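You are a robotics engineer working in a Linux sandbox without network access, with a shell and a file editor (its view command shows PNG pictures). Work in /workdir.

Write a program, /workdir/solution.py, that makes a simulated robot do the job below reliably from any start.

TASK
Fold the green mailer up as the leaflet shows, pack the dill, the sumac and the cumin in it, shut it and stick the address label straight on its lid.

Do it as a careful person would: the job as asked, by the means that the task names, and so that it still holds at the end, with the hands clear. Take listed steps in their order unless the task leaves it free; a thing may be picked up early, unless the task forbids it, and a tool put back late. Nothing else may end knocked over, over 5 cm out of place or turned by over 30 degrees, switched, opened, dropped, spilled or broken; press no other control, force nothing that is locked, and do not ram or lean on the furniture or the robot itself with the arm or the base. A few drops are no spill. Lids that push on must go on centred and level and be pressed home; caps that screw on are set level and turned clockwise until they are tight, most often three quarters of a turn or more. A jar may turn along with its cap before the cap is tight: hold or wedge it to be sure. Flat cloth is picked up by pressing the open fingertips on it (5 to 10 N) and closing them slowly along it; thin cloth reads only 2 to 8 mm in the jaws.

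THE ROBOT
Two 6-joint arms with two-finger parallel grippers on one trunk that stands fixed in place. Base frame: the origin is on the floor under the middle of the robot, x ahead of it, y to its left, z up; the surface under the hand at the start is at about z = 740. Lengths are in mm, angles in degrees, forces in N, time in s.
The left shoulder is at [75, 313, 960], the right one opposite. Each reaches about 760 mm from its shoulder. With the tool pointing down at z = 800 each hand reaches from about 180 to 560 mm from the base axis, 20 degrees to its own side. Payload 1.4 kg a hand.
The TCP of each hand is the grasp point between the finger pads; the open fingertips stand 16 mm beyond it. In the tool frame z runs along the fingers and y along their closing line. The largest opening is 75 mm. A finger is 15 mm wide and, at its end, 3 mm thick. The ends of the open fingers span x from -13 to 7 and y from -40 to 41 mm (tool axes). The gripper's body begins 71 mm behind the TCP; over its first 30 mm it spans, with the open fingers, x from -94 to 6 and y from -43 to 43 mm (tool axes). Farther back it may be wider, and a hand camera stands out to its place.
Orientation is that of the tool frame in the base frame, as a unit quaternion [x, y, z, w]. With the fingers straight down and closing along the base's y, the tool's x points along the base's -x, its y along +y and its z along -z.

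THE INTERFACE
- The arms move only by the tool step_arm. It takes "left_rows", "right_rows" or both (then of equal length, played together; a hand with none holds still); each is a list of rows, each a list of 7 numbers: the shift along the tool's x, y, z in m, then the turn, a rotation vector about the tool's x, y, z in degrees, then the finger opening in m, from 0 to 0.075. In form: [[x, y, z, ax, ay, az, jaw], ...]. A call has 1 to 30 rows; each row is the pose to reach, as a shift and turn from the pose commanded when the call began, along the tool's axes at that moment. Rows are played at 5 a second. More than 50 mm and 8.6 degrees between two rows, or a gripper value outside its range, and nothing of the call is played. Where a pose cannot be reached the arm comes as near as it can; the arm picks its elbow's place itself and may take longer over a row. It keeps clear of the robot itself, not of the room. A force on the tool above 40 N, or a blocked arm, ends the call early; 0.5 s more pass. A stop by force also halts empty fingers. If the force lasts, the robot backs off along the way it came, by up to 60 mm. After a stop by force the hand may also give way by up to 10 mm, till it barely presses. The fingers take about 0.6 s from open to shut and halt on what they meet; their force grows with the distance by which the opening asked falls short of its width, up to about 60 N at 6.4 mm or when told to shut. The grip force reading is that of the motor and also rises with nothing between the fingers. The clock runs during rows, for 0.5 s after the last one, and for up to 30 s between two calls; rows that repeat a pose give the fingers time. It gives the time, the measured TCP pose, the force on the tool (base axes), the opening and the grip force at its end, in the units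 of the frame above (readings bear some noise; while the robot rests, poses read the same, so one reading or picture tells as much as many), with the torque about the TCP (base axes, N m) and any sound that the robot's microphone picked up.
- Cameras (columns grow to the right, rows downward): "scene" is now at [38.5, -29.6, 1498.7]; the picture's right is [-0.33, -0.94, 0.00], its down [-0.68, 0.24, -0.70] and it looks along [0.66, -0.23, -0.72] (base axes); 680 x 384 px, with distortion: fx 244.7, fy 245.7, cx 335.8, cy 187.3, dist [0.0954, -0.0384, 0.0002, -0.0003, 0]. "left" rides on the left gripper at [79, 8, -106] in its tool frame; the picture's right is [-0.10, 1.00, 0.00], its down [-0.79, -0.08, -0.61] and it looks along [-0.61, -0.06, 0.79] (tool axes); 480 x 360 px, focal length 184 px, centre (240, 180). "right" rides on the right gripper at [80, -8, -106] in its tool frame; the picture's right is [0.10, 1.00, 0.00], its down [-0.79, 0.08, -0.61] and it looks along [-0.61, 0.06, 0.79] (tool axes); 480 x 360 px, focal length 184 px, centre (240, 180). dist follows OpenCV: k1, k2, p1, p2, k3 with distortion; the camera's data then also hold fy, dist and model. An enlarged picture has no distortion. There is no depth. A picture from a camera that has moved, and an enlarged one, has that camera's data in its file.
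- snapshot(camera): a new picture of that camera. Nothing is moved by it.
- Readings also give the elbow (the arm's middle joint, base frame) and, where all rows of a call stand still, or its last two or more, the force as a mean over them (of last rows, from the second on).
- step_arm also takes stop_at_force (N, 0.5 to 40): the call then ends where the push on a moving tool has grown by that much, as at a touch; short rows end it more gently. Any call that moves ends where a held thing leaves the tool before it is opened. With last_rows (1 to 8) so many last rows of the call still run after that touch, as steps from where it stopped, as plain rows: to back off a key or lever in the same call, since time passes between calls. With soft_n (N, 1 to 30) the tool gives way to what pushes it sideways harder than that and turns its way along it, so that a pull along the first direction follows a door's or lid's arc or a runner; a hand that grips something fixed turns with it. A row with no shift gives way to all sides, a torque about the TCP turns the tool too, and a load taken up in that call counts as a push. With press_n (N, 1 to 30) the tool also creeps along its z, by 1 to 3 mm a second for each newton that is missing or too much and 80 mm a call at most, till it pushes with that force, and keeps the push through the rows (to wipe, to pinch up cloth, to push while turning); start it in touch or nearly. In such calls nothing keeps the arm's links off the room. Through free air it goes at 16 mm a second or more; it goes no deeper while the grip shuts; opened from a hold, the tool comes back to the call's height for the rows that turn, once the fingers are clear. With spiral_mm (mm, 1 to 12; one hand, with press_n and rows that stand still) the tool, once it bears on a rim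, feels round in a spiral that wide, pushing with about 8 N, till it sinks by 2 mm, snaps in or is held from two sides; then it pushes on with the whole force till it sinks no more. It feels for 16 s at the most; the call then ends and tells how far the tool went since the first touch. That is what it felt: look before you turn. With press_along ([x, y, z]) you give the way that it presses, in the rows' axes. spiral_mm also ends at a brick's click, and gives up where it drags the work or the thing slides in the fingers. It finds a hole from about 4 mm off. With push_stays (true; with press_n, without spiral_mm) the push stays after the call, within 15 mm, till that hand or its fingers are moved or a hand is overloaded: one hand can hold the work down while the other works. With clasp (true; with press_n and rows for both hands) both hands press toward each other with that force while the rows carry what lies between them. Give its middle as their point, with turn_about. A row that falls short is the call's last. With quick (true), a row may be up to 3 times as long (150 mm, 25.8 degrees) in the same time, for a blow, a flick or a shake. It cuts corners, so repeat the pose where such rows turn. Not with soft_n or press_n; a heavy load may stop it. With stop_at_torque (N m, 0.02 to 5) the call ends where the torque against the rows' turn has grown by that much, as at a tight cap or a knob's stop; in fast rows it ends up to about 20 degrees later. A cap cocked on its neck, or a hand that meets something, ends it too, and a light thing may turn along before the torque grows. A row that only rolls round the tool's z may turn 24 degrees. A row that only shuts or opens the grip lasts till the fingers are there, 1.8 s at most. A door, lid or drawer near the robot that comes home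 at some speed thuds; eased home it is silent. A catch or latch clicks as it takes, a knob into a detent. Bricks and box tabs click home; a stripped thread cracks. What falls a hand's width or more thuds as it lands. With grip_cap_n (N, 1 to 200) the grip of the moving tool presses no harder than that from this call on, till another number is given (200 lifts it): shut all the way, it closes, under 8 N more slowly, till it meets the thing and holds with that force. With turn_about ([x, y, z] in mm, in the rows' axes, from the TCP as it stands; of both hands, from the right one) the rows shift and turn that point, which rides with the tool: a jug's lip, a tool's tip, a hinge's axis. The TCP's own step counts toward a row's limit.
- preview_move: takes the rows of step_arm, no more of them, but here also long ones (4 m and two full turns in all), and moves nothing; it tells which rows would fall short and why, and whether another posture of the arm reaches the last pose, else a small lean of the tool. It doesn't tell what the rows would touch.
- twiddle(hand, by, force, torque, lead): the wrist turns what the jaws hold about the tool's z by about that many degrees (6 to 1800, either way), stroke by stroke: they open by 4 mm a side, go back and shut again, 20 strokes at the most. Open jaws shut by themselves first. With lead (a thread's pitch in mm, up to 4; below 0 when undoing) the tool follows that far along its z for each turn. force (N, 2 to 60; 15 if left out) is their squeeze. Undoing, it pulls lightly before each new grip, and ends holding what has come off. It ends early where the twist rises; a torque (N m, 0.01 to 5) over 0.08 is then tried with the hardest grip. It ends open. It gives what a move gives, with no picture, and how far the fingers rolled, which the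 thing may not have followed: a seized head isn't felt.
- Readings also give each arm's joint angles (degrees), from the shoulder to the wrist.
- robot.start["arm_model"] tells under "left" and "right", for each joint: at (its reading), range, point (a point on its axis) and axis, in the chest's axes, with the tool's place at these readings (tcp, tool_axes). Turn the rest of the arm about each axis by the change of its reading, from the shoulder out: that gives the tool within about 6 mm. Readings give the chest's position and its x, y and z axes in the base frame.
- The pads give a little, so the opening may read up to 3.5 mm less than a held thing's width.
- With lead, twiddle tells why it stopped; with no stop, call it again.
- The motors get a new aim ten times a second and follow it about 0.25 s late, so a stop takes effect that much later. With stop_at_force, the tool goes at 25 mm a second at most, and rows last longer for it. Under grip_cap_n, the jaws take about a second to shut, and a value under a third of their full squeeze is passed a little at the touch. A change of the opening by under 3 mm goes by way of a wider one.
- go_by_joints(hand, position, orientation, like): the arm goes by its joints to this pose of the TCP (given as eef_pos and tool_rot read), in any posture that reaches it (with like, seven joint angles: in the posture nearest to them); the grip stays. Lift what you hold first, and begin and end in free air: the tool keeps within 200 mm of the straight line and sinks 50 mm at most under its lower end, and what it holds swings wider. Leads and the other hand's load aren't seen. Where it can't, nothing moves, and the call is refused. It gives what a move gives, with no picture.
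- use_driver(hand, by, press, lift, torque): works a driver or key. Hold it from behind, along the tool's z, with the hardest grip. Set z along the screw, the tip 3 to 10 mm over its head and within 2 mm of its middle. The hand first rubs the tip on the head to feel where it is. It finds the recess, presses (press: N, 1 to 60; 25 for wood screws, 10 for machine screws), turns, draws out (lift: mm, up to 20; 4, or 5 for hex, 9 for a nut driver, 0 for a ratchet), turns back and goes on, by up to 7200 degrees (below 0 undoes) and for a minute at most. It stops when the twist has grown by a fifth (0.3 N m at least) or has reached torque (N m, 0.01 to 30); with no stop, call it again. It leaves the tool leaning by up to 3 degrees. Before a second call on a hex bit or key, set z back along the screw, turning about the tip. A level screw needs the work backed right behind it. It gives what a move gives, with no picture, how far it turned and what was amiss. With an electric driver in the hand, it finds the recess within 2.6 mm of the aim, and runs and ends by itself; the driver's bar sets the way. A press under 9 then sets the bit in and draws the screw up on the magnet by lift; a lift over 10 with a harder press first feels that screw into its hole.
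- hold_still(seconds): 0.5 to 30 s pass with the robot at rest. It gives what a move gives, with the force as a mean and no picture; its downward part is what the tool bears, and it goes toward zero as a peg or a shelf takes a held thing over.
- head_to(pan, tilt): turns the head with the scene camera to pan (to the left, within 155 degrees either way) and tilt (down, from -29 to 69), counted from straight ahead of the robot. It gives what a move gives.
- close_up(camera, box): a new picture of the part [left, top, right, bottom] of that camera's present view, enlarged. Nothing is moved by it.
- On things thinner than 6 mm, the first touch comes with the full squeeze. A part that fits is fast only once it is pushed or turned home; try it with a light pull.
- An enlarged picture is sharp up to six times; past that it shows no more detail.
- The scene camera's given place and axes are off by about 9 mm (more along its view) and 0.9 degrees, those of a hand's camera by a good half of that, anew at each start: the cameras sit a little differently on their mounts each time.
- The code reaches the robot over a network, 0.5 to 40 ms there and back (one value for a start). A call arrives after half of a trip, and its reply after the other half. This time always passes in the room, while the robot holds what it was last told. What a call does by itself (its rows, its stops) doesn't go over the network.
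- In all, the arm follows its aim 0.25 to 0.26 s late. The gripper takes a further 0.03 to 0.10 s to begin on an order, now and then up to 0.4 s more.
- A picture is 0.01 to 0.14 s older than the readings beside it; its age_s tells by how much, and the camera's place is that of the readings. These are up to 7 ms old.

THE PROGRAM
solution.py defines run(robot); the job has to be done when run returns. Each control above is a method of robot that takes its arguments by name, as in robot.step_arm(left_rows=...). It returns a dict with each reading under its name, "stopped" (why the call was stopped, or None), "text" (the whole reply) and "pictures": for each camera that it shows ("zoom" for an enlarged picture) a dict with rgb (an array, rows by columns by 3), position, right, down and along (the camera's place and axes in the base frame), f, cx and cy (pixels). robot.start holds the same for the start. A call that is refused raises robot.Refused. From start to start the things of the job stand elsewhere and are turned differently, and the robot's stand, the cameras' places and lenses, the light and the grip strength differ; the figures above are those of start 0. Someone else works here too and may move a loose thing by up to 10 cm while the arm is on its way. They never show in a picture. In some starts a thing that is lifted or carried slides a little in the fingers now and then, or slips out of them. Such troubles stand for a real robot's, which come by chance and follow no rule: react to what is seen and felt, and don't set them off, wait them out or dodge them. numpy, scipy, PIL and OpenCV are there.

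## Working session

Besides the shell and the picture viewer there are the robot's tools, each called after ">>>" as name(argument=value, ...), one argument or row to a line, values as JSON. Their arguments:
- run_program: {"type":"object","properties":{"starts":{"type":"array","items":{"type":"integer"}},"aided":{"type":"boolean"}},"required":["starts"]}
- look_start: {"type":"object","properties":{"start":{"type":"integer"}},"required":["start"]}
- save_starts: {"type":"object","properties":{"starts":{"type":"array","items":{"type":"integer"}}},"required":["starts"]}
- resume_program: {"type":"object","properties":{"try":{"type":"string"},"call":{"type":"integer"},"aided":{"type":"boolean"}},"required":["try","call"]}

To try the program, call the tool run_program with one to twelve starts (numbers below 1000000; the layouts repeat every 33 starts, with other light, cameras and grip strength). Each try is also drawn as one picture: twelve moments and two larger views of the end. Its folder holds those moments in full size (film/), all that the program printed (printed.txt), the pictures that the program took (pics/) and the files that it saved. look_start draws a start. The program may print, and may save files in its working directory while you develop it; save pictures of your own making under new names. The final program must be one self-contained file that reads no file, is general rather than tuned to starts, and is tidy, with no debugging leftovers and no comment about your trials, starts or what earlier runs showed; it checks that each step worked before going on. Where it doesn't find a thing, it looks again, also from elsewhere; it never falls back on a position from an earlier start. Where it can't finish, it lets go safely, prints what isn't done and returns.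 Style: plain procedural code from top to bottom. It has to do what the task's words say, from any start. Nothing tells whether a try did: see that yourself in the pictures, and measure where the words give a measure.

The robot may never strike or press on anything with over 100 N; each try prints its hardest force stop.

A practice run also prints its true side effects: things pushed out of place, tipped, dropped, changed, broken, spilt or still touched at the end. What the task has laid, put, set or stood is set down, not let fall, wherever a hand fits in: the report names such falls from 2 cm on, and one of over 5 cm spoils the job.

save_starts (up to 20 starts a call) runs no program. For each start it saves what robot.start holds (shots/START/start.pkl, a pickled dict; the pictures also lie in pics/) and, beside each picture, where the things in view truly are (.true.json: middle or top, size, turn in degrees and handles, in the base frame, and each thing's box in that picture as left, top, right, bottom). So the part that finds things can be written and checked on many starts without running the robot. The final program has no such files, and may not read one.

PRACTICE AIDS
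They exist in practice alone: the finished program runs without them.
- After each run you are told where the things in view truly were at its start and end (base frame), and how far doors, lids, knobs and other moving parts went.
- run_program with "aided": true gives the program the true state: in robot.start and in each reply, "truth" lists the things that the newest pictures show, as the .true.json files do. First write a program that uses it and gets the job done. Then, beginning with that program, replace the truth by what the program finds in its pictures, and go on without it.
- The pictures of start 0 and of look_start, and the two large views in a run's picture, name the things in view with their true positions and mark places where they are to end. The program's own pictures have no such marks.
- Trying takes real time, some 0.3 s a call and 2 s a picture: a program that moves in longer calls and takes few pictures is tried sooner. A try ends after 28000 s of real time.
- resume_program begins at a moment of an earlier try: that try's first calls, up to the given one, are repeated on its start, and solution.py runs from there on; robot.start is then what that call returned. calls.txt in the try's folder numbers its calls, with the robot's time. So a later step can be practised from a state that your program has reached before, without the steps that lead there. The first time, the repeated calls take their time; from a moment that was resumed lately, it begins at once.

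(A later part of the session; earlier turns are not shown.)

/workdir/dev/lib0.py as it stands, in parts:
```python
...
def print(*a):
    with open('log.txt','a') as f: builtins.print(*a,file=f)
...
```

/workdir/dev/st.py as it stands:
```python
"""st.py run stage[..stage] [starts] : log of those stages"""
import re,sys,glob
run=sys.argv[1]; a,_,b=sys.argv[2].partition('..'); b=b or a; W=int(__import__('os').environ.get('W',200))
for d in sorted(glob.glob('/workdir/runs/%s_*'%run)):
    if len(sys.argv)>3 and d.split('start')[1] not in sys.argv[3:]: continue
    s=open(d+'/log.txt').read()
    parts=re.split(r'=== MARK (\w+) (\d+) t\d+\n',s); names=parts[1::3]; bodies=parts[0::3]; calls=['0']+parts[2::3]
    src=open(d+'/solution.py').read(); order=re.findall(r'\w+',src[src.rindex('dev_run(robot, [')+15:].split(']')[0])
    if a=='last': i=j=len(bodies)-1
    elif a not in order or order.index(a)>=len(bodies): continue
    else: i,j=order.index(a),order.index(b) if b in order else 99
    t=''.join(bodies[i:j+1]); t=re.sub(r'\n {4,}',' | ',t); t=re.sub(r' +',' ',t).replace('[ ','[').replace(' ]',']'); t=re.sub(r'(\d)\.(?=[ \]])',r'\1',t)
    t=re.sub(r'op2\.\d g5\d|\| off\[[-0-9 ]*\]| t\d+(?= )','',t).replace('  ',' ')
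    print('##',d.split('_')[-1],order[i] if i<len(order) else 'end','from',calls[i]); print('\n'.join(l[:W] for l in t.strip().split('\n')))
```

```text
truly, at the start (base frame, mm): green mailer middle [470.0, -55.0, 741.0], turned -122.0 degrees; dill middle [479.0, 248.0, 759.0], turned 15.0 degrees; green mailer inside top [473.0, -57.0, 743.0], turned -122.0 degrees; sumac middle [457.0, 330.0, 759.0], turned 15.0 degrees; cumin middle [434.0, 412.0, 759.0], turned 15.0 degrees; address label middle [458.0, -417.0, 815.0], turned -54.0 degrees; green mailer left front ear middle [467.0, 76.0, 741.0], turned to -0.0 degrees (shut 90.0, open 0.0); white parcel board middle [457.0, 330.0, 744.0], turned 15.0 degrees; green mailer front wall middle [408.0, -16.0, 741.0], turned to 0.0 degrees (shut 90.0, open 0.0); label feeder middle [497.0, -389.0, 777.0], turned -54.0 degrees; green mailer left outer wall middle [533.0, 47.0, 741.0], turned to -0.0 degrees (shut 90.0, open 0.0); green mailer left wall top middle [549.0, 73.0, 741.0], turned to -0.0 degrees (shut 90.0, open 0.0); green mailer left inner wall middle [564.0, 97.0, 741.0], turned to -0.0 degrees (shut 90.0, open 0.0); green mailer right inner wall middle [375.0, -206.0, 741.0], turned to 0.0 degrees (shut 90.0, open 0.0); green mailer right front ear middle [351.0, -110.0, 741.0], turned to -0.0 degrees (shut 90.0, open 0.0); green mailer right wall top middle [390.0, -182.0, 741.0], turned to -0.0 degrees (shut 90.0, open 0.0)
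truly, at the end (base frame, mm): green mailer middle [444.0, 13.0, 741.0], turned -75.0 degrees; cumin middle [441.0, 60.0, 754.0], turned -50.0 degrees; address label middle [451.0, -7.0, 794.0], turned -76.0 degrees; white parcel board middle [456.0, 336.0, 744.0], turned 15.0 degrees; label feeder middle [497.0, -389.0, 777.0], turned -54.0 degrees; green mailer left wall top middle [421.0, 101.0, 795.0], turned to 82.1 degrees (shut 90.0, open 0.0); green mailer left front ear middle [395.0, 94.0, 767.0], turned to 89.4 degrees (shut 90.0, open 0.0); green mailer left outer wall middle [421.0, 104.0, 768.0], turned to 89.5 degrees (shut 90.0, open 0.0)
truly, parts that move: green mailer left front ear turns from 90 (shut) to 0 (open) degrees: -0 at the start, -2.6 to 167.8 on the way, 89.4 at the end; green mailer front wall turns from 90 (shut) to 0 (open) degrees: 0 at the start, 0 to 135.7 on the way, 88.8 at the end; green mailer left outer wall turns from 90 (shut) to 0 (open) degrees: -0 at the start, -0.1 to 90.5 on the way, 89.5 at the end; green mailer left wall top turns from 90 (shut) to 0 (open) degrees: -0 at the start, -0 to 98.3 on the way, 82.1 at the end; green mailer left inner wall turns from 90 (shut) to 0 (open) degrees: -0 at the start, -0.1 to 105.6 on the way, 97.1 at the end; green mailer right inner wall turns from 90 (shut) to 0 (open) degrees: 0 at the start, 0 to 107.9 on the way, 97.8 at the end; green mailer right front ear turns from 90 (shut) to 0 (open) degrees: -0 at the start, -2.6 to 164.2 on the way, 89.4 at the end; green mailer right wall top turns from 90 (shut) to 0 (open) degrees: -0 at the start, -0.7 to 98.6 on the way, 81.4 at the end
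The mailer is folded, packed, shut and labelled.

start 152: the program ran to its end; ended at 897 s after 599 calls; force stops 0; side effects: parcel board l was pushed out of place; picture: runs/067_start152/film.png
truly, at the start (base frame, mm): green mailer middle [469.0, 16.0, 741.0], turned -126.0 degrees; dill middle [785.0, 366.0, 759.0], turned 109.0 degrees; green mailer inside top [472.0, 14.0, 743.0], turned -126.0 degrees; sumac middle [705.0, 337.0, 759.0], turned 109.0 degrees; cumin middle [624.0, 309.0, 759.0], turned 109.0 degrees; address label middle [450.0, -345.0, 815.0], turned -93.0 degrees; green mailer right inner wall middle [364.0, -129.0, 741.0], turned to 0.0 degrees (shut 90.0, open 0.0); green mailer right wall top middle [381.0, -105.0, 741.0], turned to -0.0 degrees (shut 90.0, open 0.0); green mailer right front ear middle [347.0, -31.0, 741.0], turned to -0.0 degrees (shut 90.0, open 0.0); green mailer right outer wall middle [399.0, -81.0, 741.0], turned to -0.0 degrees (shut 90.0, open 0.0); green mailer right back ear middle [463.0, -115.0, 741.0], turned to 0.0 degrees (shut 90.0, open 0.0); green mailer front wall middle [410.0, 59.0, 741.0], turned to 0.0 degrees (shut 90.0, open 0.0); green mailer right lid wing middle [527.0, -150.0, 741.0], turned to 0.0 degrees (shut 90.0, open 0.0); green mailer back wall middle [528.0, -27.0, 741.0], turned to -0.0 degrees (shut 90.0, open 0.0); green mailer left front ear middle [476.0, 147.0, 741.0], turned to -0.0 degrees (shut 90.0, open 0.0); green mailer lid middle [586.0, -69.0, 741.0], turned to -0.0 degrees (shut 90.0, open 0.0)
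truly, at the end (base frame, mm): green mailer middle [420.0, 38.0, 741.0], turned -88.0 degrees; dill middle [424.0, 90.0, 754.0], turned 47.0 degrees; address label middle [421.0, 21.0, 794.0], turned -88.0 degrees; label feeder middle [498.0, -348.0, 777.0], turned -93.0 degrees; green mailer left wall top middle [416.0, 128.0, 795.0], turned to 82.3 degrees (shut 90.0, open 0.0); green mailer left front ear middle [389.0, 127.0, 767.0], turned to 89.4 degrees (shut 90.0, open 0.0); green mailer left outer wall middle [416.0, 132.0, 768.0], turned to 89.5 degrees (shut 90.0, open 0.0); green mailer left inner wall middle [416.0, 125.0, 770.0], turned to 96.9 degrees (shut 90.0, open 0.0)
truly, parts that move: green mailer right inner wall turns from 90 (shut) to 0 (open) degrees: 0 at the start, 0 to 105.6 on the way, 97.6 at the end; green mailer right wall top turns from 90 (shut) to 0 (open) degrees: -0 at the start, -0.7 to 99.1 on the way, 81.5 at the end; green mailer right front ear turns from 90 (shut) to 0 (open) degrees: -0 at the start, -2.4 to 168.6 on the way, 89.4 at the end; green mailer right outer wall turns from 90 (shut) to 0 (open) degrees: -0 at the start, -0.1 to 90.4 on the way, 89.5 at the end; green mailer right back ear turns from 90 (shut) to 0 (open) degrees: 0 at the start, -3.5 to 156.6 on the way, 89.4 at the end; green mailer front wall turns from 90 (shut) to 0 (open) degrees: 0 at the start, -3.8 to 135.6 on the way, 88.8 at the end; green mailer right lid wing turns from 90 (shut) to 0 (open) degrees: 0 at the start, 0 to 150.5 on the way, 88.8 at the end; green mailer back wall turns from 90 (shut) to 0 (open) degrees: -0 at the start, -0 to 94.6 on the way, 91.4 at the end
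Trouble in pack: stopped in row 10 (left hand): the held thing left the tool; the commanded pose is now the measured one.
The mailer is folded, packed, shut and labelled.

start 154: the program ran to its end; ended at 807 s after 548 calls; force stops 0; side effects: none; picture: runs/067_start154/film.png
truly, at the start (base frame, mm): green mailer middle [349.0, -31.0, 741.0], turned -88.0 degrees; dill middle [517.0, 376.0, 759.0], turned 141.0 degrees; green mailer inside top [353.0, -31.0, 743.0], turned -88.0 degrees; sumac middle [464.0, 310.0, 759.0], turned 141.0 degrees; cumin middle [411.0, 244.0, 759.0], turned 141.0 degrees; address label middle [337.0, -440.0, 815.0], turned -98.0 degrees; green mailer front wall middle [276.0, -33.0, 741.0], turned to 0.0 degrees (shut 90.0, open 0.0); green mailer right front ear middle [280.0, -143.0, 741.0], turned to -0.0 degrees (shut 90.0, open 0.0); green mailer right outer wall middle [352.0, -151.0, 741.0], turned to -0.0 degrees (shut 90.0, open 0.0); green mailer left front ear middle [274.0, 77.0, 741.0], turned to -0.0 degrees (shut 90.0, open 0.0); green mailer right wall top middle [353.0, -181.0, 741.0], turned to -0.0 degrees (shut 90.0, open 0.0); green mailer back wall middle [422.0, -29.0, 741.0], turned to -0.0 degrees (shut 90.0, open 0.0); green mailer left outer wall middle [345.0, 89.0, 741.0], turned to -0.0 degrees (shut 90.0, open 0.0); green mailer right back ear middle [423.0, -139.0, 741.0], turned to 0.0 degrees (shut 90.0, open 0.0); green mailer right inner wall middle [354.0, -210.0, 741.0], turned to 0.0 degrees (shut 90.0, open 0.0); green mailer left wall top middle [344.0, 119.0, 741.0], turned to -0.0 degrees (shut 90.0, open 0.0)
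truly, at the end (base frame, mm): green mailer middle [449.0, 19.0, 741.0], turned -73.0 degrees; dill middle [468.0, -33.0, 754.0], turned 87.0 degrees; sumac middle [455.0, 18.0, 754.0], turned 96.0 degrees; cumin middle [442.0, 61.0, 754.0], turned 107.0 degrees; address label middle [455.0, -1.0, 794.0], turned -74.0 degrees; label feeder middle [384.0, -446.0, 777.0], turned -98.0 degrees; white parcel board middle [464.0, 310.0, 744.0], turned 141.0 degrees; green mailer left wall top middle [422.0, 105.0, 795.0], turned to 81.4 degrees (shut 90.0, open 0.0); green mailer left front ear middle [396.0, 97.0, 767.0], turned to 89.4 degrees (shut 90.0, open 0.0); green mailer left outer wall middle [422.0, 109.0, 768.0], turned to 89.5 degrees (shut 90.0, open 0.0)
truly, parts that move: green mailer front wall turns from 90 (shut) to 0 (open) degrees: 0 at the start, -1.6 to 136.2 on the way, 87.6 at the end; green mailer right front ear turns from 90 (shut) to 0 (open) degrees: -0 at the start, -3.4 to 165.2 on the way, 89.4 at the end; green mailer right outer wall turns from 90 (shut) to 0 (open) degrees: -0 at the start, -0.1 to 90.4 on the way, 89.5 at the end; green mailer left front ear turns from 90 (shut) to 0 (open) degrees: -0 at the start, -3.4 to 168.3 on the way, 89.4 at the end; green mailer right wall top turns from 90 (shut) to 0 (open) degrees: -0 at the start, -0.8 to 94.6 on the way, 81.3 at the end; green mailer back wall turns from 90 (shut) to 0 (open) degrees: -0 at the start, -0 to 91.5 on the way, 91.4 at the end; green mailer left outer wall turns from 90 (shut) to 0 (open) degrees: -0 at the start, -0.1 to 90.5 on the way, 89.5 at the end; green mailer right back ear turns from 90 (shut) to 0 (open) degrees: 0 at the start, -3.6 to 155.9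 on the way, 89.4 at the end
The mailer is folded, packed, shut and labelled.

start 156: the program ran to its end; ended at 804 s after 551 calls; force stops 0; side effects: none; picture: runs/067_start156/film.png
truly, at the start (base frame, mm): green mailer middle [351.0, -79.0, 741.0], turned -71.0 degrees; dill middle [586.0, 331.0, 759.0], turned 87.0 degrees; green mailer inside top [355.0, -78.0, 743.0], turned -71.0 degrees; sumac middle [501.0, 335.0, 759.0], turned 87.0 degrees; cumin middle [416.0, 338.0, 759.0], turned 87.0 degrees; address label middle [344.0, -428.0, 815.0], turned -62.0 degrees; green mailer front wall middle [282.0, -103.0, 741.0], turned to 0.0 degrees (shut 90.0, open 0.0); green mailer left front ear middle [247.0, 1.0, 741.0], turned to -0.0 degrees (shut 90.0, open 0.0); green mailer left outer wall middle [311.0, 34.0, 741.0], turned to -0.0 degrees (shut 90.0, open 0.0); green mailer left wall top middle [301.0, 62.0, 741.0], turned to -0.0 degrees (shut 90.0, open 0.0); green mailer back wall middle [420.0, -55.0, 741.0], turned to -0.0 degrees (shut 90.0, open 0.0); green mailer left inner wall middle [292.0, 90.0, 741.0], turned to -0.0 degrees (shut 90.0, open 0.0); green mailer left back ear middle [382.0, 48.0, 741.0], turned to 0.0 degrees (shut 90.0, open 0.0); green mailer right front ear middle [320.0, -206.0, 741.0], turned to -0.0 degrees (shut 90.0, open 0.0); green mailer right outer wall middle [391.0, -192.0, 741.0], turned to -0.0 degrees (shut 90.0, open 0.0); green mailer right wall top middle [401.0, -220.0, 741.0], turned to -0.0 degrees (shut 90.0, open 0.0)
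truly, at the end (base frame, mm): green mailer middle [419.0, 3.0, 741.0], turned -73.0 degrees; dill middle [440.0, -43.0, 754.0], turned 41.0 degrees; cumin middle [413.0, 47.0, 754.0], turned 35.0 degrees; address label middle [425.0, -17.0, 794.0], turned -73.0 degrees; label feeder middle [386.0, -405.0, 777.0], turned -62.0 degrees; white parcel board middle [508.0, 342.0, 744.0], turned 86.0 degrees; green mailer left wall top middle [393.0, 90.0, 795.0], turned to 81.5 degrees (shut 90.0, open 0.0); green mailer left outer wall middle [392.0, 93.0, 768.0], turned to 89.5 degrees (shut 90.0, open 0.0); green mailer left inner wall middle [394.0, 86.0, 770.0], turned to 97.6 degrees (shut 90.0, open 0.0)
truly, parts that move: green mailer front wall turns from 90 (shut) to 0 (open) degrees: 0 at the start, -1.4 to 136.3 on the way, 88.8 at the end; green mailer left front ear turns from 90 (shut) to 0 (open) degrees: -0 at the start, -3.6 to 167.9 on the way, 89.4 at the end; green mailer left outer wall turns from 90 (shut) to 0 (open) degrees: -0 at the start, -0.1 to 90.5 on the way, 89.5 at the end; green mailer left wall top turns from 90 (shut) to 0 (open) degrees: -0 at the start, -0 to 98.7 on the way, 81.5 at the end; green mailer back wall turns from 90 (shut) to 0 (open) degrees: -0 at the start, -0 to 91.5 on the way, 91.4 at the end; green mailer left inner wall turns from 90 (shut) to 0 (open) degrees: -0 at the start, -0 to 109.1 on the way, 97.6 at the end; green mailer left back ear turns from 90 (shut) to 0 (open) degrees: 0 at the start, -1 to 150.9 on the way, 89.4 at the end; green mailer right front ear turns from 90 (shut) to 0 (open) degrees: -0 at the start, -3.6 to 167.7 on the way, 89.4 at the end
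The mailer is folded, packed, shut and labelled.

start 159: the program ran to its end; ended at 838 s after 560 calls; force stops 0; side effects: none; picture: runs/067_start159/film.png
truly, at the start (base frame, mm): green mailer middle [412.0, 40.0, 741.0], turned -95.0 degrees; dill middle [583.0, 469.0, 759.0], turned 109.0 degrees; green mailer inside top [416.0, 40.0, 743.0], turned -95.0 degrees; sumac middle [503.0, 441.0, 759.0], turned 109.0 degrees; cumin middle [422.0, 414.0, 759.0], turned 109.0 degrees; address label middle [474.0, -328.0, 815.0], turned -94.0 degrees; label feeder middle [521.0, -331.0, 777.0], turned -94.0 degrees; green mailer right inner wall middle [397.0, -138.0, 741.0], turned to 0.0 degrees (shut 90.0, open 0.0); green mailer right wall top middle [399.0, -109.0, 741.0], turned to -0.0 degrees (shut 90.0, open 0.0); white parcel board middle [503.0, 441.0, 744.0], turned 109.0 degrees; green mailer right outer wall middle [402.0, -79.0, 741.0], turned to -0.0 degrees (shut 90.0, open 0.0); green mailer right front ear middle [332.0, -63.0, 741.0], turned to -0.0 degrees (shut 90.0, open 0.0); green mailer right back ear middle [474.0, -75.0, 741.0], turned to 0.0 degrees (shut 90.0, open 0.0)
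truly, at the end (base frame, mm): green mailer middle [410.0, 0.0, 741.0], turned -87.0 degrees; cumin middle [410.0, 56.0, 754.0], turned 36.0 degrees; address label middle [413.0, -15.0, 798.0], turned -86.0 degrees; white parcel board middle [503.0, 441.0, 744.0], turned 109.0 degrees; label feeder middle [521.0, -331.0, 777.0], turned -94.0 degrees; green mailer left lid wing middle [405.0, 100.0, 804.0], turned to -24.7 degrees (shut 90.0, open 0.0); green mailer left wall top middle [405.0, 91.0, 794.0], turned to 95.0 degrees (shut 90.0, open 0.0)
truly, parts that move: green mailer right inner wall turns from 90 (shut) to 0 (open) degrees: 0 at the start, 0 to 100.1 on the way, 97.8 at the end; green mailer right wall top turns from 90 (shut) to 0 (open) degrees: -0 at the start, -0.7 to 99.1 on the way, 81.3 at the end; green mailer right outer wall turns from 90 (shut) to 0 (open) degrees: -0 at the start, -0.1 to 90.4 on the way, 89.5 at the end; green mailer right front ear turns from 90 (shut) to 0 (open) degrees: -0 at the start, -3.5 to 168 on the way, 89.4 at the end; green mailer right back ear turns from 90 (shut) to 0 (open) degrees: 0 at the start, -3.6 to 157.9 on the way, 89.4 at the end; green mailer left inner wall turns from 90 (shut) to 0 (open) degrees: -0 at the start, -0 to 108.9 on the way, 84.2 at the end; green mailer left front ear turns from 90 (shut) to 0 (open) degrees: -0 at the start, -3.5 to 167.8 on the way, 89.3 at the end; green mailer left wall top turns from 90 (shut) to 0 (open) degrees: -0 at the start, -0 to 98.5 on the way, 95 at the end
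Trouble in lower_lid: the lid crease stands at only 12 degrees.
The mailer is folded, packed, shut and labelled.

start 164: the program ran to its end; ended at 779 s after 540 calls; force stops 0; side effects: none; picture: runs/067_start164/film.png
truly, at the start (base frame, mm): green mailer middle [445.0, 21.0, 741.0], turned -105.0 degrees; dill middle [554.0, 424.0, 759.0], turned 117.0 degrees; green mailer inside top [448.0, 20.0, 743.0], turned -105.0 degrees; sumac middle [479.0, 385.0, 759.0], turned 117.0 degrees; cumin middle [403.0, 346.0, 759.0], turned 117.0 degrees; address label middle [546.0, -288.0, 815.0], turned -124.0 degrees; green mailer right inner wall middle [399.0, -152.0, 741.0], turned to 0.0 degrees (shut 90.0, open 0.0); label feeder middle [586.0, -315.0, 777.0], turned -124.0 degrees; green mailer right wall top middle [406.0, -124.0, 741.0], turned to -0.0 degrees (shut 90.0, open 0.0); white parcel board middle [479.0, 385.0, 744.0], turned 117.0 degrees; green mailer right outer wall middle [414.0, -96.0, 741.0], turned to -0.0 degrees (shut 90.0, open 0.0); green mailer right front ear middle [348.0, -68.0, 741.0], turned to -0.0 degrees (shut 90.0, open 0.0); green mailer right back ear middle [486.0, -104.0, 741.0], turned to 0.0 degrees (shut 90.0, open 0.0); green mailer right lid wing middle [559.0, -114.0, 741.0], turned to 0.0 degrees (shut 90.0, open 0.0)
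truly, at the end (base frame, mm): green mailer middle [407.0, 25.0, 741.0], turned -88.0 degrees; dill middle [418.0, -19.0, 754.0], turned 47.0 degrees; cumin middle [414.0, 69.0, 754.0], turned 51.0 degrees; address label middle [415.0, 4.0, 794.0], turned -87.0 degrees; white parcel board middle [479.0, 385.0, 744.0], turned 117.0 degrees; green mailer left wall top middle [404.0, 115.0, 795.0], turned to 83.4 degrees (shut 90.0, open 0.0); label feeder middle [586.0, -315.0, 777.0], turned -124.0 degrees; green mailer left front ear middle [377.0, 115.0, 767.0], turned to 89.4 degrees (shut 90.0, open 0.0); green mailer left outer wall middle [404.0, 119.0, 768.0], turned to 89.5 degrees (shut 90.0, open 0.0); green mailer left inner wall middle [405.0, 112.0, 770.0], turned to 95.8 degrees (shut 90.0, open 0.0); green mailer left lid wing middle [406.0, 108.0, 773.0], turned to 88.8 degrees (shut 90.0, open 0.0)
truly, parts that move: green mailer right inner wall turns from 90 (shut) to 0 (open) degrees: 0 at the start, 0 to 106 on the way, 98.6 at the end; green mailer right wall top turns from 90 (shut) to 0 (open) degrees: -0 at the start, -0.9 to 98.4 on the way, 80.5 at the end; green mailer right outer wall turns from 90 (shut) to 0 (open) degrees: -0 at the start, -0.1 to 90.5 on the way, 89.5 at the end; green mailer right front ear turns from 90 (shut) to 0 (open) degrees: -0 at the start, -2.9 to 168.3 on the way, 89.4 at the end; green mailer right back ear turns from 90 (shut) to 0 (open) degrees: 0 at the start, -4.2 to 151.9 on the way, 89.4 at the end; green mailer right lid wing turns from 90 (shut) to 0 (open) degrees: 0 at the start, 0 to 151.9 on the way, 88.8 at the end; green mailer left front ear turns from 90 (shut) to 0 (open) degrees: -0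 at the start, -2.9 to 166.9 on the way, 89.4 at the end; green mailer left inner wall turns from 90 (shut) to 0 (open) degrees: -0 at the start, -0 to 103 on the way, 95.8 at the end
Trouble in pack: the sumac is not where it was seen.
The mailer is folded, packed, shut and labelled.

start 141: the program ran to its end; ended at 802 s after 548 calls; force stops 0; side effects: none; picture: runs/067_start141/film.png
truly, at the start (base frame, mm): green mailer middle [484.0, -55.0, 741.0], turned -72.0 degrees; dill middle [530.0, 229.0, 759.0], turned -35.0 degrees; green mailer inside top [488.0, -54.0, 743.0], turned -72.0 degrees; sumac middle [578.0, 299.0, 759.0], turned -35.0 degrees; cumin middle [627.0, 368.0, 759.0], turned -35.0 degrees; address label middle [537.0, -377.0, 815.0], turned -69.0 degrees; label feeder middle [582.0, -360.0, 777.0], turned -69.0 degrees; green mailer right front ear middle [449.0, -182.0, 741.0], turned to -0.0 degrees (shut 90.0, open 0.0); white parcel board middle [578.0, 299.0, 744.0], turned -35.0 degrees; green mailer right inner wall middle [538.0, -226.0, 741.0], turned to 0.0 degrees (shut 90.0, open 0.0); green mailer right wall top middle [530.0, -198.0, 741.0], turned to -0.0 degrees (shut 90.0, open 0.0)
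truly, at the end (base frame, mm): green mailer middle [428.0, 6.0, 741.0], turned -93.0 degrees; cumin middle [438.0, 61.0, 754.0], turned -104.0 degrees; address label middle [429.0, -14.0, 794.0], turned -93.0 degrees; label feeder middle [582.0, -360.0, 777.0], turned -69.0 degrees; white parcel board middle [578.0, 299.0, 744.0], turned -35.0 degrees
truly, parts that move: green mailer right front ear turns from 90 (shut) to 0 (open) degrees: -0 at the start, -0.5 to 160.4 on the way, 89.4 at the end; green mailer right inner wall turns from 90 (shut) to 0 (open) degrees: 0 at the start, 0 to 108.4 on the way, 98.7 at the end; green mailer right wall top turns from 90 (shut) to 0 (open) degrees: -0 at the start, -0.6 to 96.8 on the way, 80.4 at the end; green mailer left outer wall turns from 90 (shut) to 0 (open) degrees: -0 at the start, -0.1 to 90.5 on the way, 89.5 at the end; green mailer left front ear turns from 90 (shut) to 0 (open) degrees: -0 at the start, -0.5 to 168 on the way, 89.4 at the end; green mailer left wall top turns from 90 (shut) to 0 (open) degrees: -0 at the start, -0 to 96.4 on the way, 83.1 at the end; green mailer left back ear turns from 90 (shut) to 0 (open) degrees: 0 at the start, -1.2 to 148.9 on the way, 89.4 at the end; green mailer front wall turns from 90 (shut) to 0 (open) degrees: 0 at the start, 0 to 134.5 on the way, 88.8 at the end
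The mailer is folded, packed, shut and labelled.

start 136: the program ran to its end; ended at 852 s after 569 calls; force stops 0; side effects: none; picture: runs/067_start136/film.png
truly, at the start (base frame, mm): green mailer middle [406.0, -51.0, 741.0], turned -122.0 degrees; dill middle [711.0, 281.0, 759.0], turned 89.0 degrees; green mailer inside top [410.0, -53.0, 743.0], turned -122.0 degrees; sumac middle [626.0, 283.0, 759.0], turned 89.0 degrees; cumin middle [541.0, 285.0, 759.0], turned 89.0 degrees; address label middle [399.0, -415.0, 815.0], turned -78.0 degrees; green mailer right front ear middle [287.0, -106.0, 741.0], turned to -0.0 degrees (shut 90.0, open 0.0); green mailer right outer wall middle [342.0, -152.0, 741.0], turned to -0.0 degrees (shut 90.0, open 0.0); green mailer right wall top middle [327.0, -177.0, 741.0], turned to -0.0 degrees (shut 90.0, open 0.0); green mailer right inner wall middle [311.0, -202.0, 741.0], turned to 0.0 degrees (shut 90.0, open 0.0); green mailer front wall middle [345.0, -12.0, 741.0], turned to 0.0 degrees (shut 90.0, open 0.0); green mailer right back ear middle [408.0, -182.0, 741.0], turned to 0.0 degrees (shut 90.0, open 0.0); green mailer back wall middle [468.0, -89.0, 741.0], turned to -0.0 degrees (shut 90.0, open 0.0); green mailer right lid wing middle [475.0, -213.0, 741.0], turned to 0.0 degrees (shut 90.0, open 0.0); green mailer left front ear middle [404.0, 80.0, 741.0], turned to -0.0 degrees (shut 90.0, open 0.0); green mailer lid middle [529.0, -127.0, 741.0], turned to -0.0 degrees (shut 90.0, open 0.0)
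truly, at the end (base frame, mm): green mailer middle [442.0, 25.0, 741.0], turned -74.0 degrees; dill middle [430.0, 79.0, 754.0], turned 21.0 degrees; green mailer inside top [446.0, 26.0, 743.0], turned -74.0 degrees; sumac middle [460.0, -14.0, 754.0], turned 44.0 degrees; cumin middle [450.0, 27.0, 754.0], turned 46.0 degrees; address label middle [451.0, 5.0, 794.0], turned -74.0 degrees; label feeder middle [446.0, -405.0, 777.0], turned -78.0 degrees; green mailer left wall top middle [417.0, 112.0, 795.0], turned to 82.8 degrees (shut 90.0, open 0.0); green mailer left front ear middle [391.0, 104.0, 767.0], turned to 89.4 degrees (shut 90.0, open 0.0); green mailer left outer wall middle [416.0, 115.0, 768.0], turned to 89.5 degrees (shut 90.0, open 0.0)
truly, parts that move: green mailer right front ear turns from 90 (shut) to 0 (open) degrees: -0 at the start, -3.5 to 167.7 on the way, 89.4 at the end; green mailer right outer wall turns from 90 (shut) to 0 (open) degrees: -0 at the start, -0.1 to 90.3 on the way, 89.5 at the end; green mailer right wall top turns from 90 (shut) to 0 (open) degrees: -0 at the start, -0.7 to 99 on the way, 81.5 at the end; green mailer right inner wall turns from 90 (shut) to 0 (open) degrees: 0 at the start, 0 to 100.3 on the way, 97.6 at the end; green mailer front wall turns from 90 (shut) to 0 (open) degrees: 0 at the start, -1.7 to 136.3 on the way, 88.8 at the end; green mailer right back ear turns from 90 (shut) to 0 (open) degrees: 0 at the start, -4.4 to 163.3 on the way, 89.4 at the end; green mailer back wall turns from 90 (shut) to 0 (open) degrees: -0 at the start, -0 to 98 on the way, 91.4 at the end; green mailer right lid wing turns from 90 (shut) to 0 (open) degrees: 0 at the start, 0 to 151.3 on the way,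 88.8 at the end
Trouble in pack: the dill is not in its place in the mailer.
The mailer is folded, packed, shut and labelled.

start 162: the program ran to its end; ended at 824 s after 555 calls; force stops 0; side effects: none; picture: runs/067_start162/film.png
truly, at the start (base frame, mm): green mailer middle [367.0, 7.0, 741.0], turned -97.0 degrees; dill middle [466.0, 280.0, 759.0], turned -10.0 degrees; green mailer inside top [371.0, 6.0, 743.0], turned -97.0 degrees; sumac middle [481.0, 364.0, 759.0], turned -10.0 degrees; cumin middle [496.0, 447.0, 759.0], turned -10.0 degrees; address label middle [342.0, -341.0, 815.0], turned -59.0 degrees; green mailer left inner wall middle [388.0, 184.0, 741.0], turned to -0.0 degrees (shut 90.0, open 0.0); green mailer right front ear middle [282.0, -94.0, 741.0], turned to -0.0 degrees (shut 90.0, open 0.0); white parcel board middle [481.0, 364.0, 744.0], turned -10.0 degrees; green mailer left wall top middle [385.0, 156.0, 741.0], turned to -0.0 degrees (shut 90.0, open 0.0); green mailer front wall middle [294.0, 16.0, 741.0], turned to 0.0 degrees (shut 90.0, open 0.0); green mailer right outer wall middle [352.0, -112.0, 741.0], turned to -0.0 degrees (shut 90.0, open 0.0); green mailer right wall top middle [349.0, -142.0, 741.0], turned to -0.0 degrees (shut 90.0, open 0.0); green mailer left outer wall middle [381.0, 126.0, 741.0], turned to -0.0 degrees (shut 90.0, open 0.0); green mailer right inner wall middle [345.0, -171.0, 741.0], turned to 0.0 degrees (shut 90.0, open 0.0); green mailer left front ear middle [309.0, 124.0, 741.0], turned to -0.0 degrees (shut 90.0, open 0.0)
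truly, at the end (base frame, mm): green mailer middle [445.0, 18.0, 741.0], turned -74.0 degrees; cumin middle [438.0, 69.0, 754.0], turned -74.0 degrees; address label middle [450.0, -1.0, 794.0], turned -75.0 degrees; label feeder middle [383.0, -316.0, 777.0], turned -59.0 degrees; white parcel board middle [482.0, 367.0, 744.0], turned -10.0 degrees; green mailer left wall top middle [421.0, 105.0, 795.0], turned to 81.7 degrees (shut 90.0, open 0.0); green mailer left outer wall middle [420.0, 108.0, 768.0], turned to 89.5 degrees (shut 90.0, open 0.0); green mailer left front ear middle [395.0, 98.0, 767.0], turned to 89.4 degrees (shut 90.0, open 0.0); green mailer left inner wall middle [422.0, 101.0, 770.0], turned to 97.4 degrees (shut 90.0, open 0.0)
truly, parts that move: green mailer left inner wall turns from 90 (shut) to 0 (open) degrees: -0 at the start, -0.1 to 108.8 on the way, 97.4 at the end; green mailer right front ear turns from 90 (shut) to 0 (open) degrees: -0 at the start, -2.6 to 164.4 on the way, 89.4 at the end; green mailer left wall top turns from 90 (shut) to 0 (open) degrees: -0 at the start, -0 to 98.6 on the way, 81.7 at the end; green mailer front wall turns from 90 (shut) to 0 (open) degrees: 0 at the start, -1.6 to 135.7 on the way, 88.8 at the end; green mailer right outer wall turns from 90 (shut) to 0 (open) degrees: -0 at the start, -0.1 to 90.1 on the way, 89.5 at the end; green mailer right wall top turns from 90 (shut) to 0 (open) degrees: -0 at the start, -0.7 to 98.7 on the way, 82.5 at the end; green mailer left outer wall turns from 90 (shut) to 0 (open) degrees: -0 at the start, -0 to 90.5 on the way, 89.5 at the end; green mailer right inner wall turns from 90 (shut) to 0 (open) degrees: 0 at the start, 0 to 106.7 on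 the way, 96.6 at the end
The mailer is folded, packed, shut and labelled.
```

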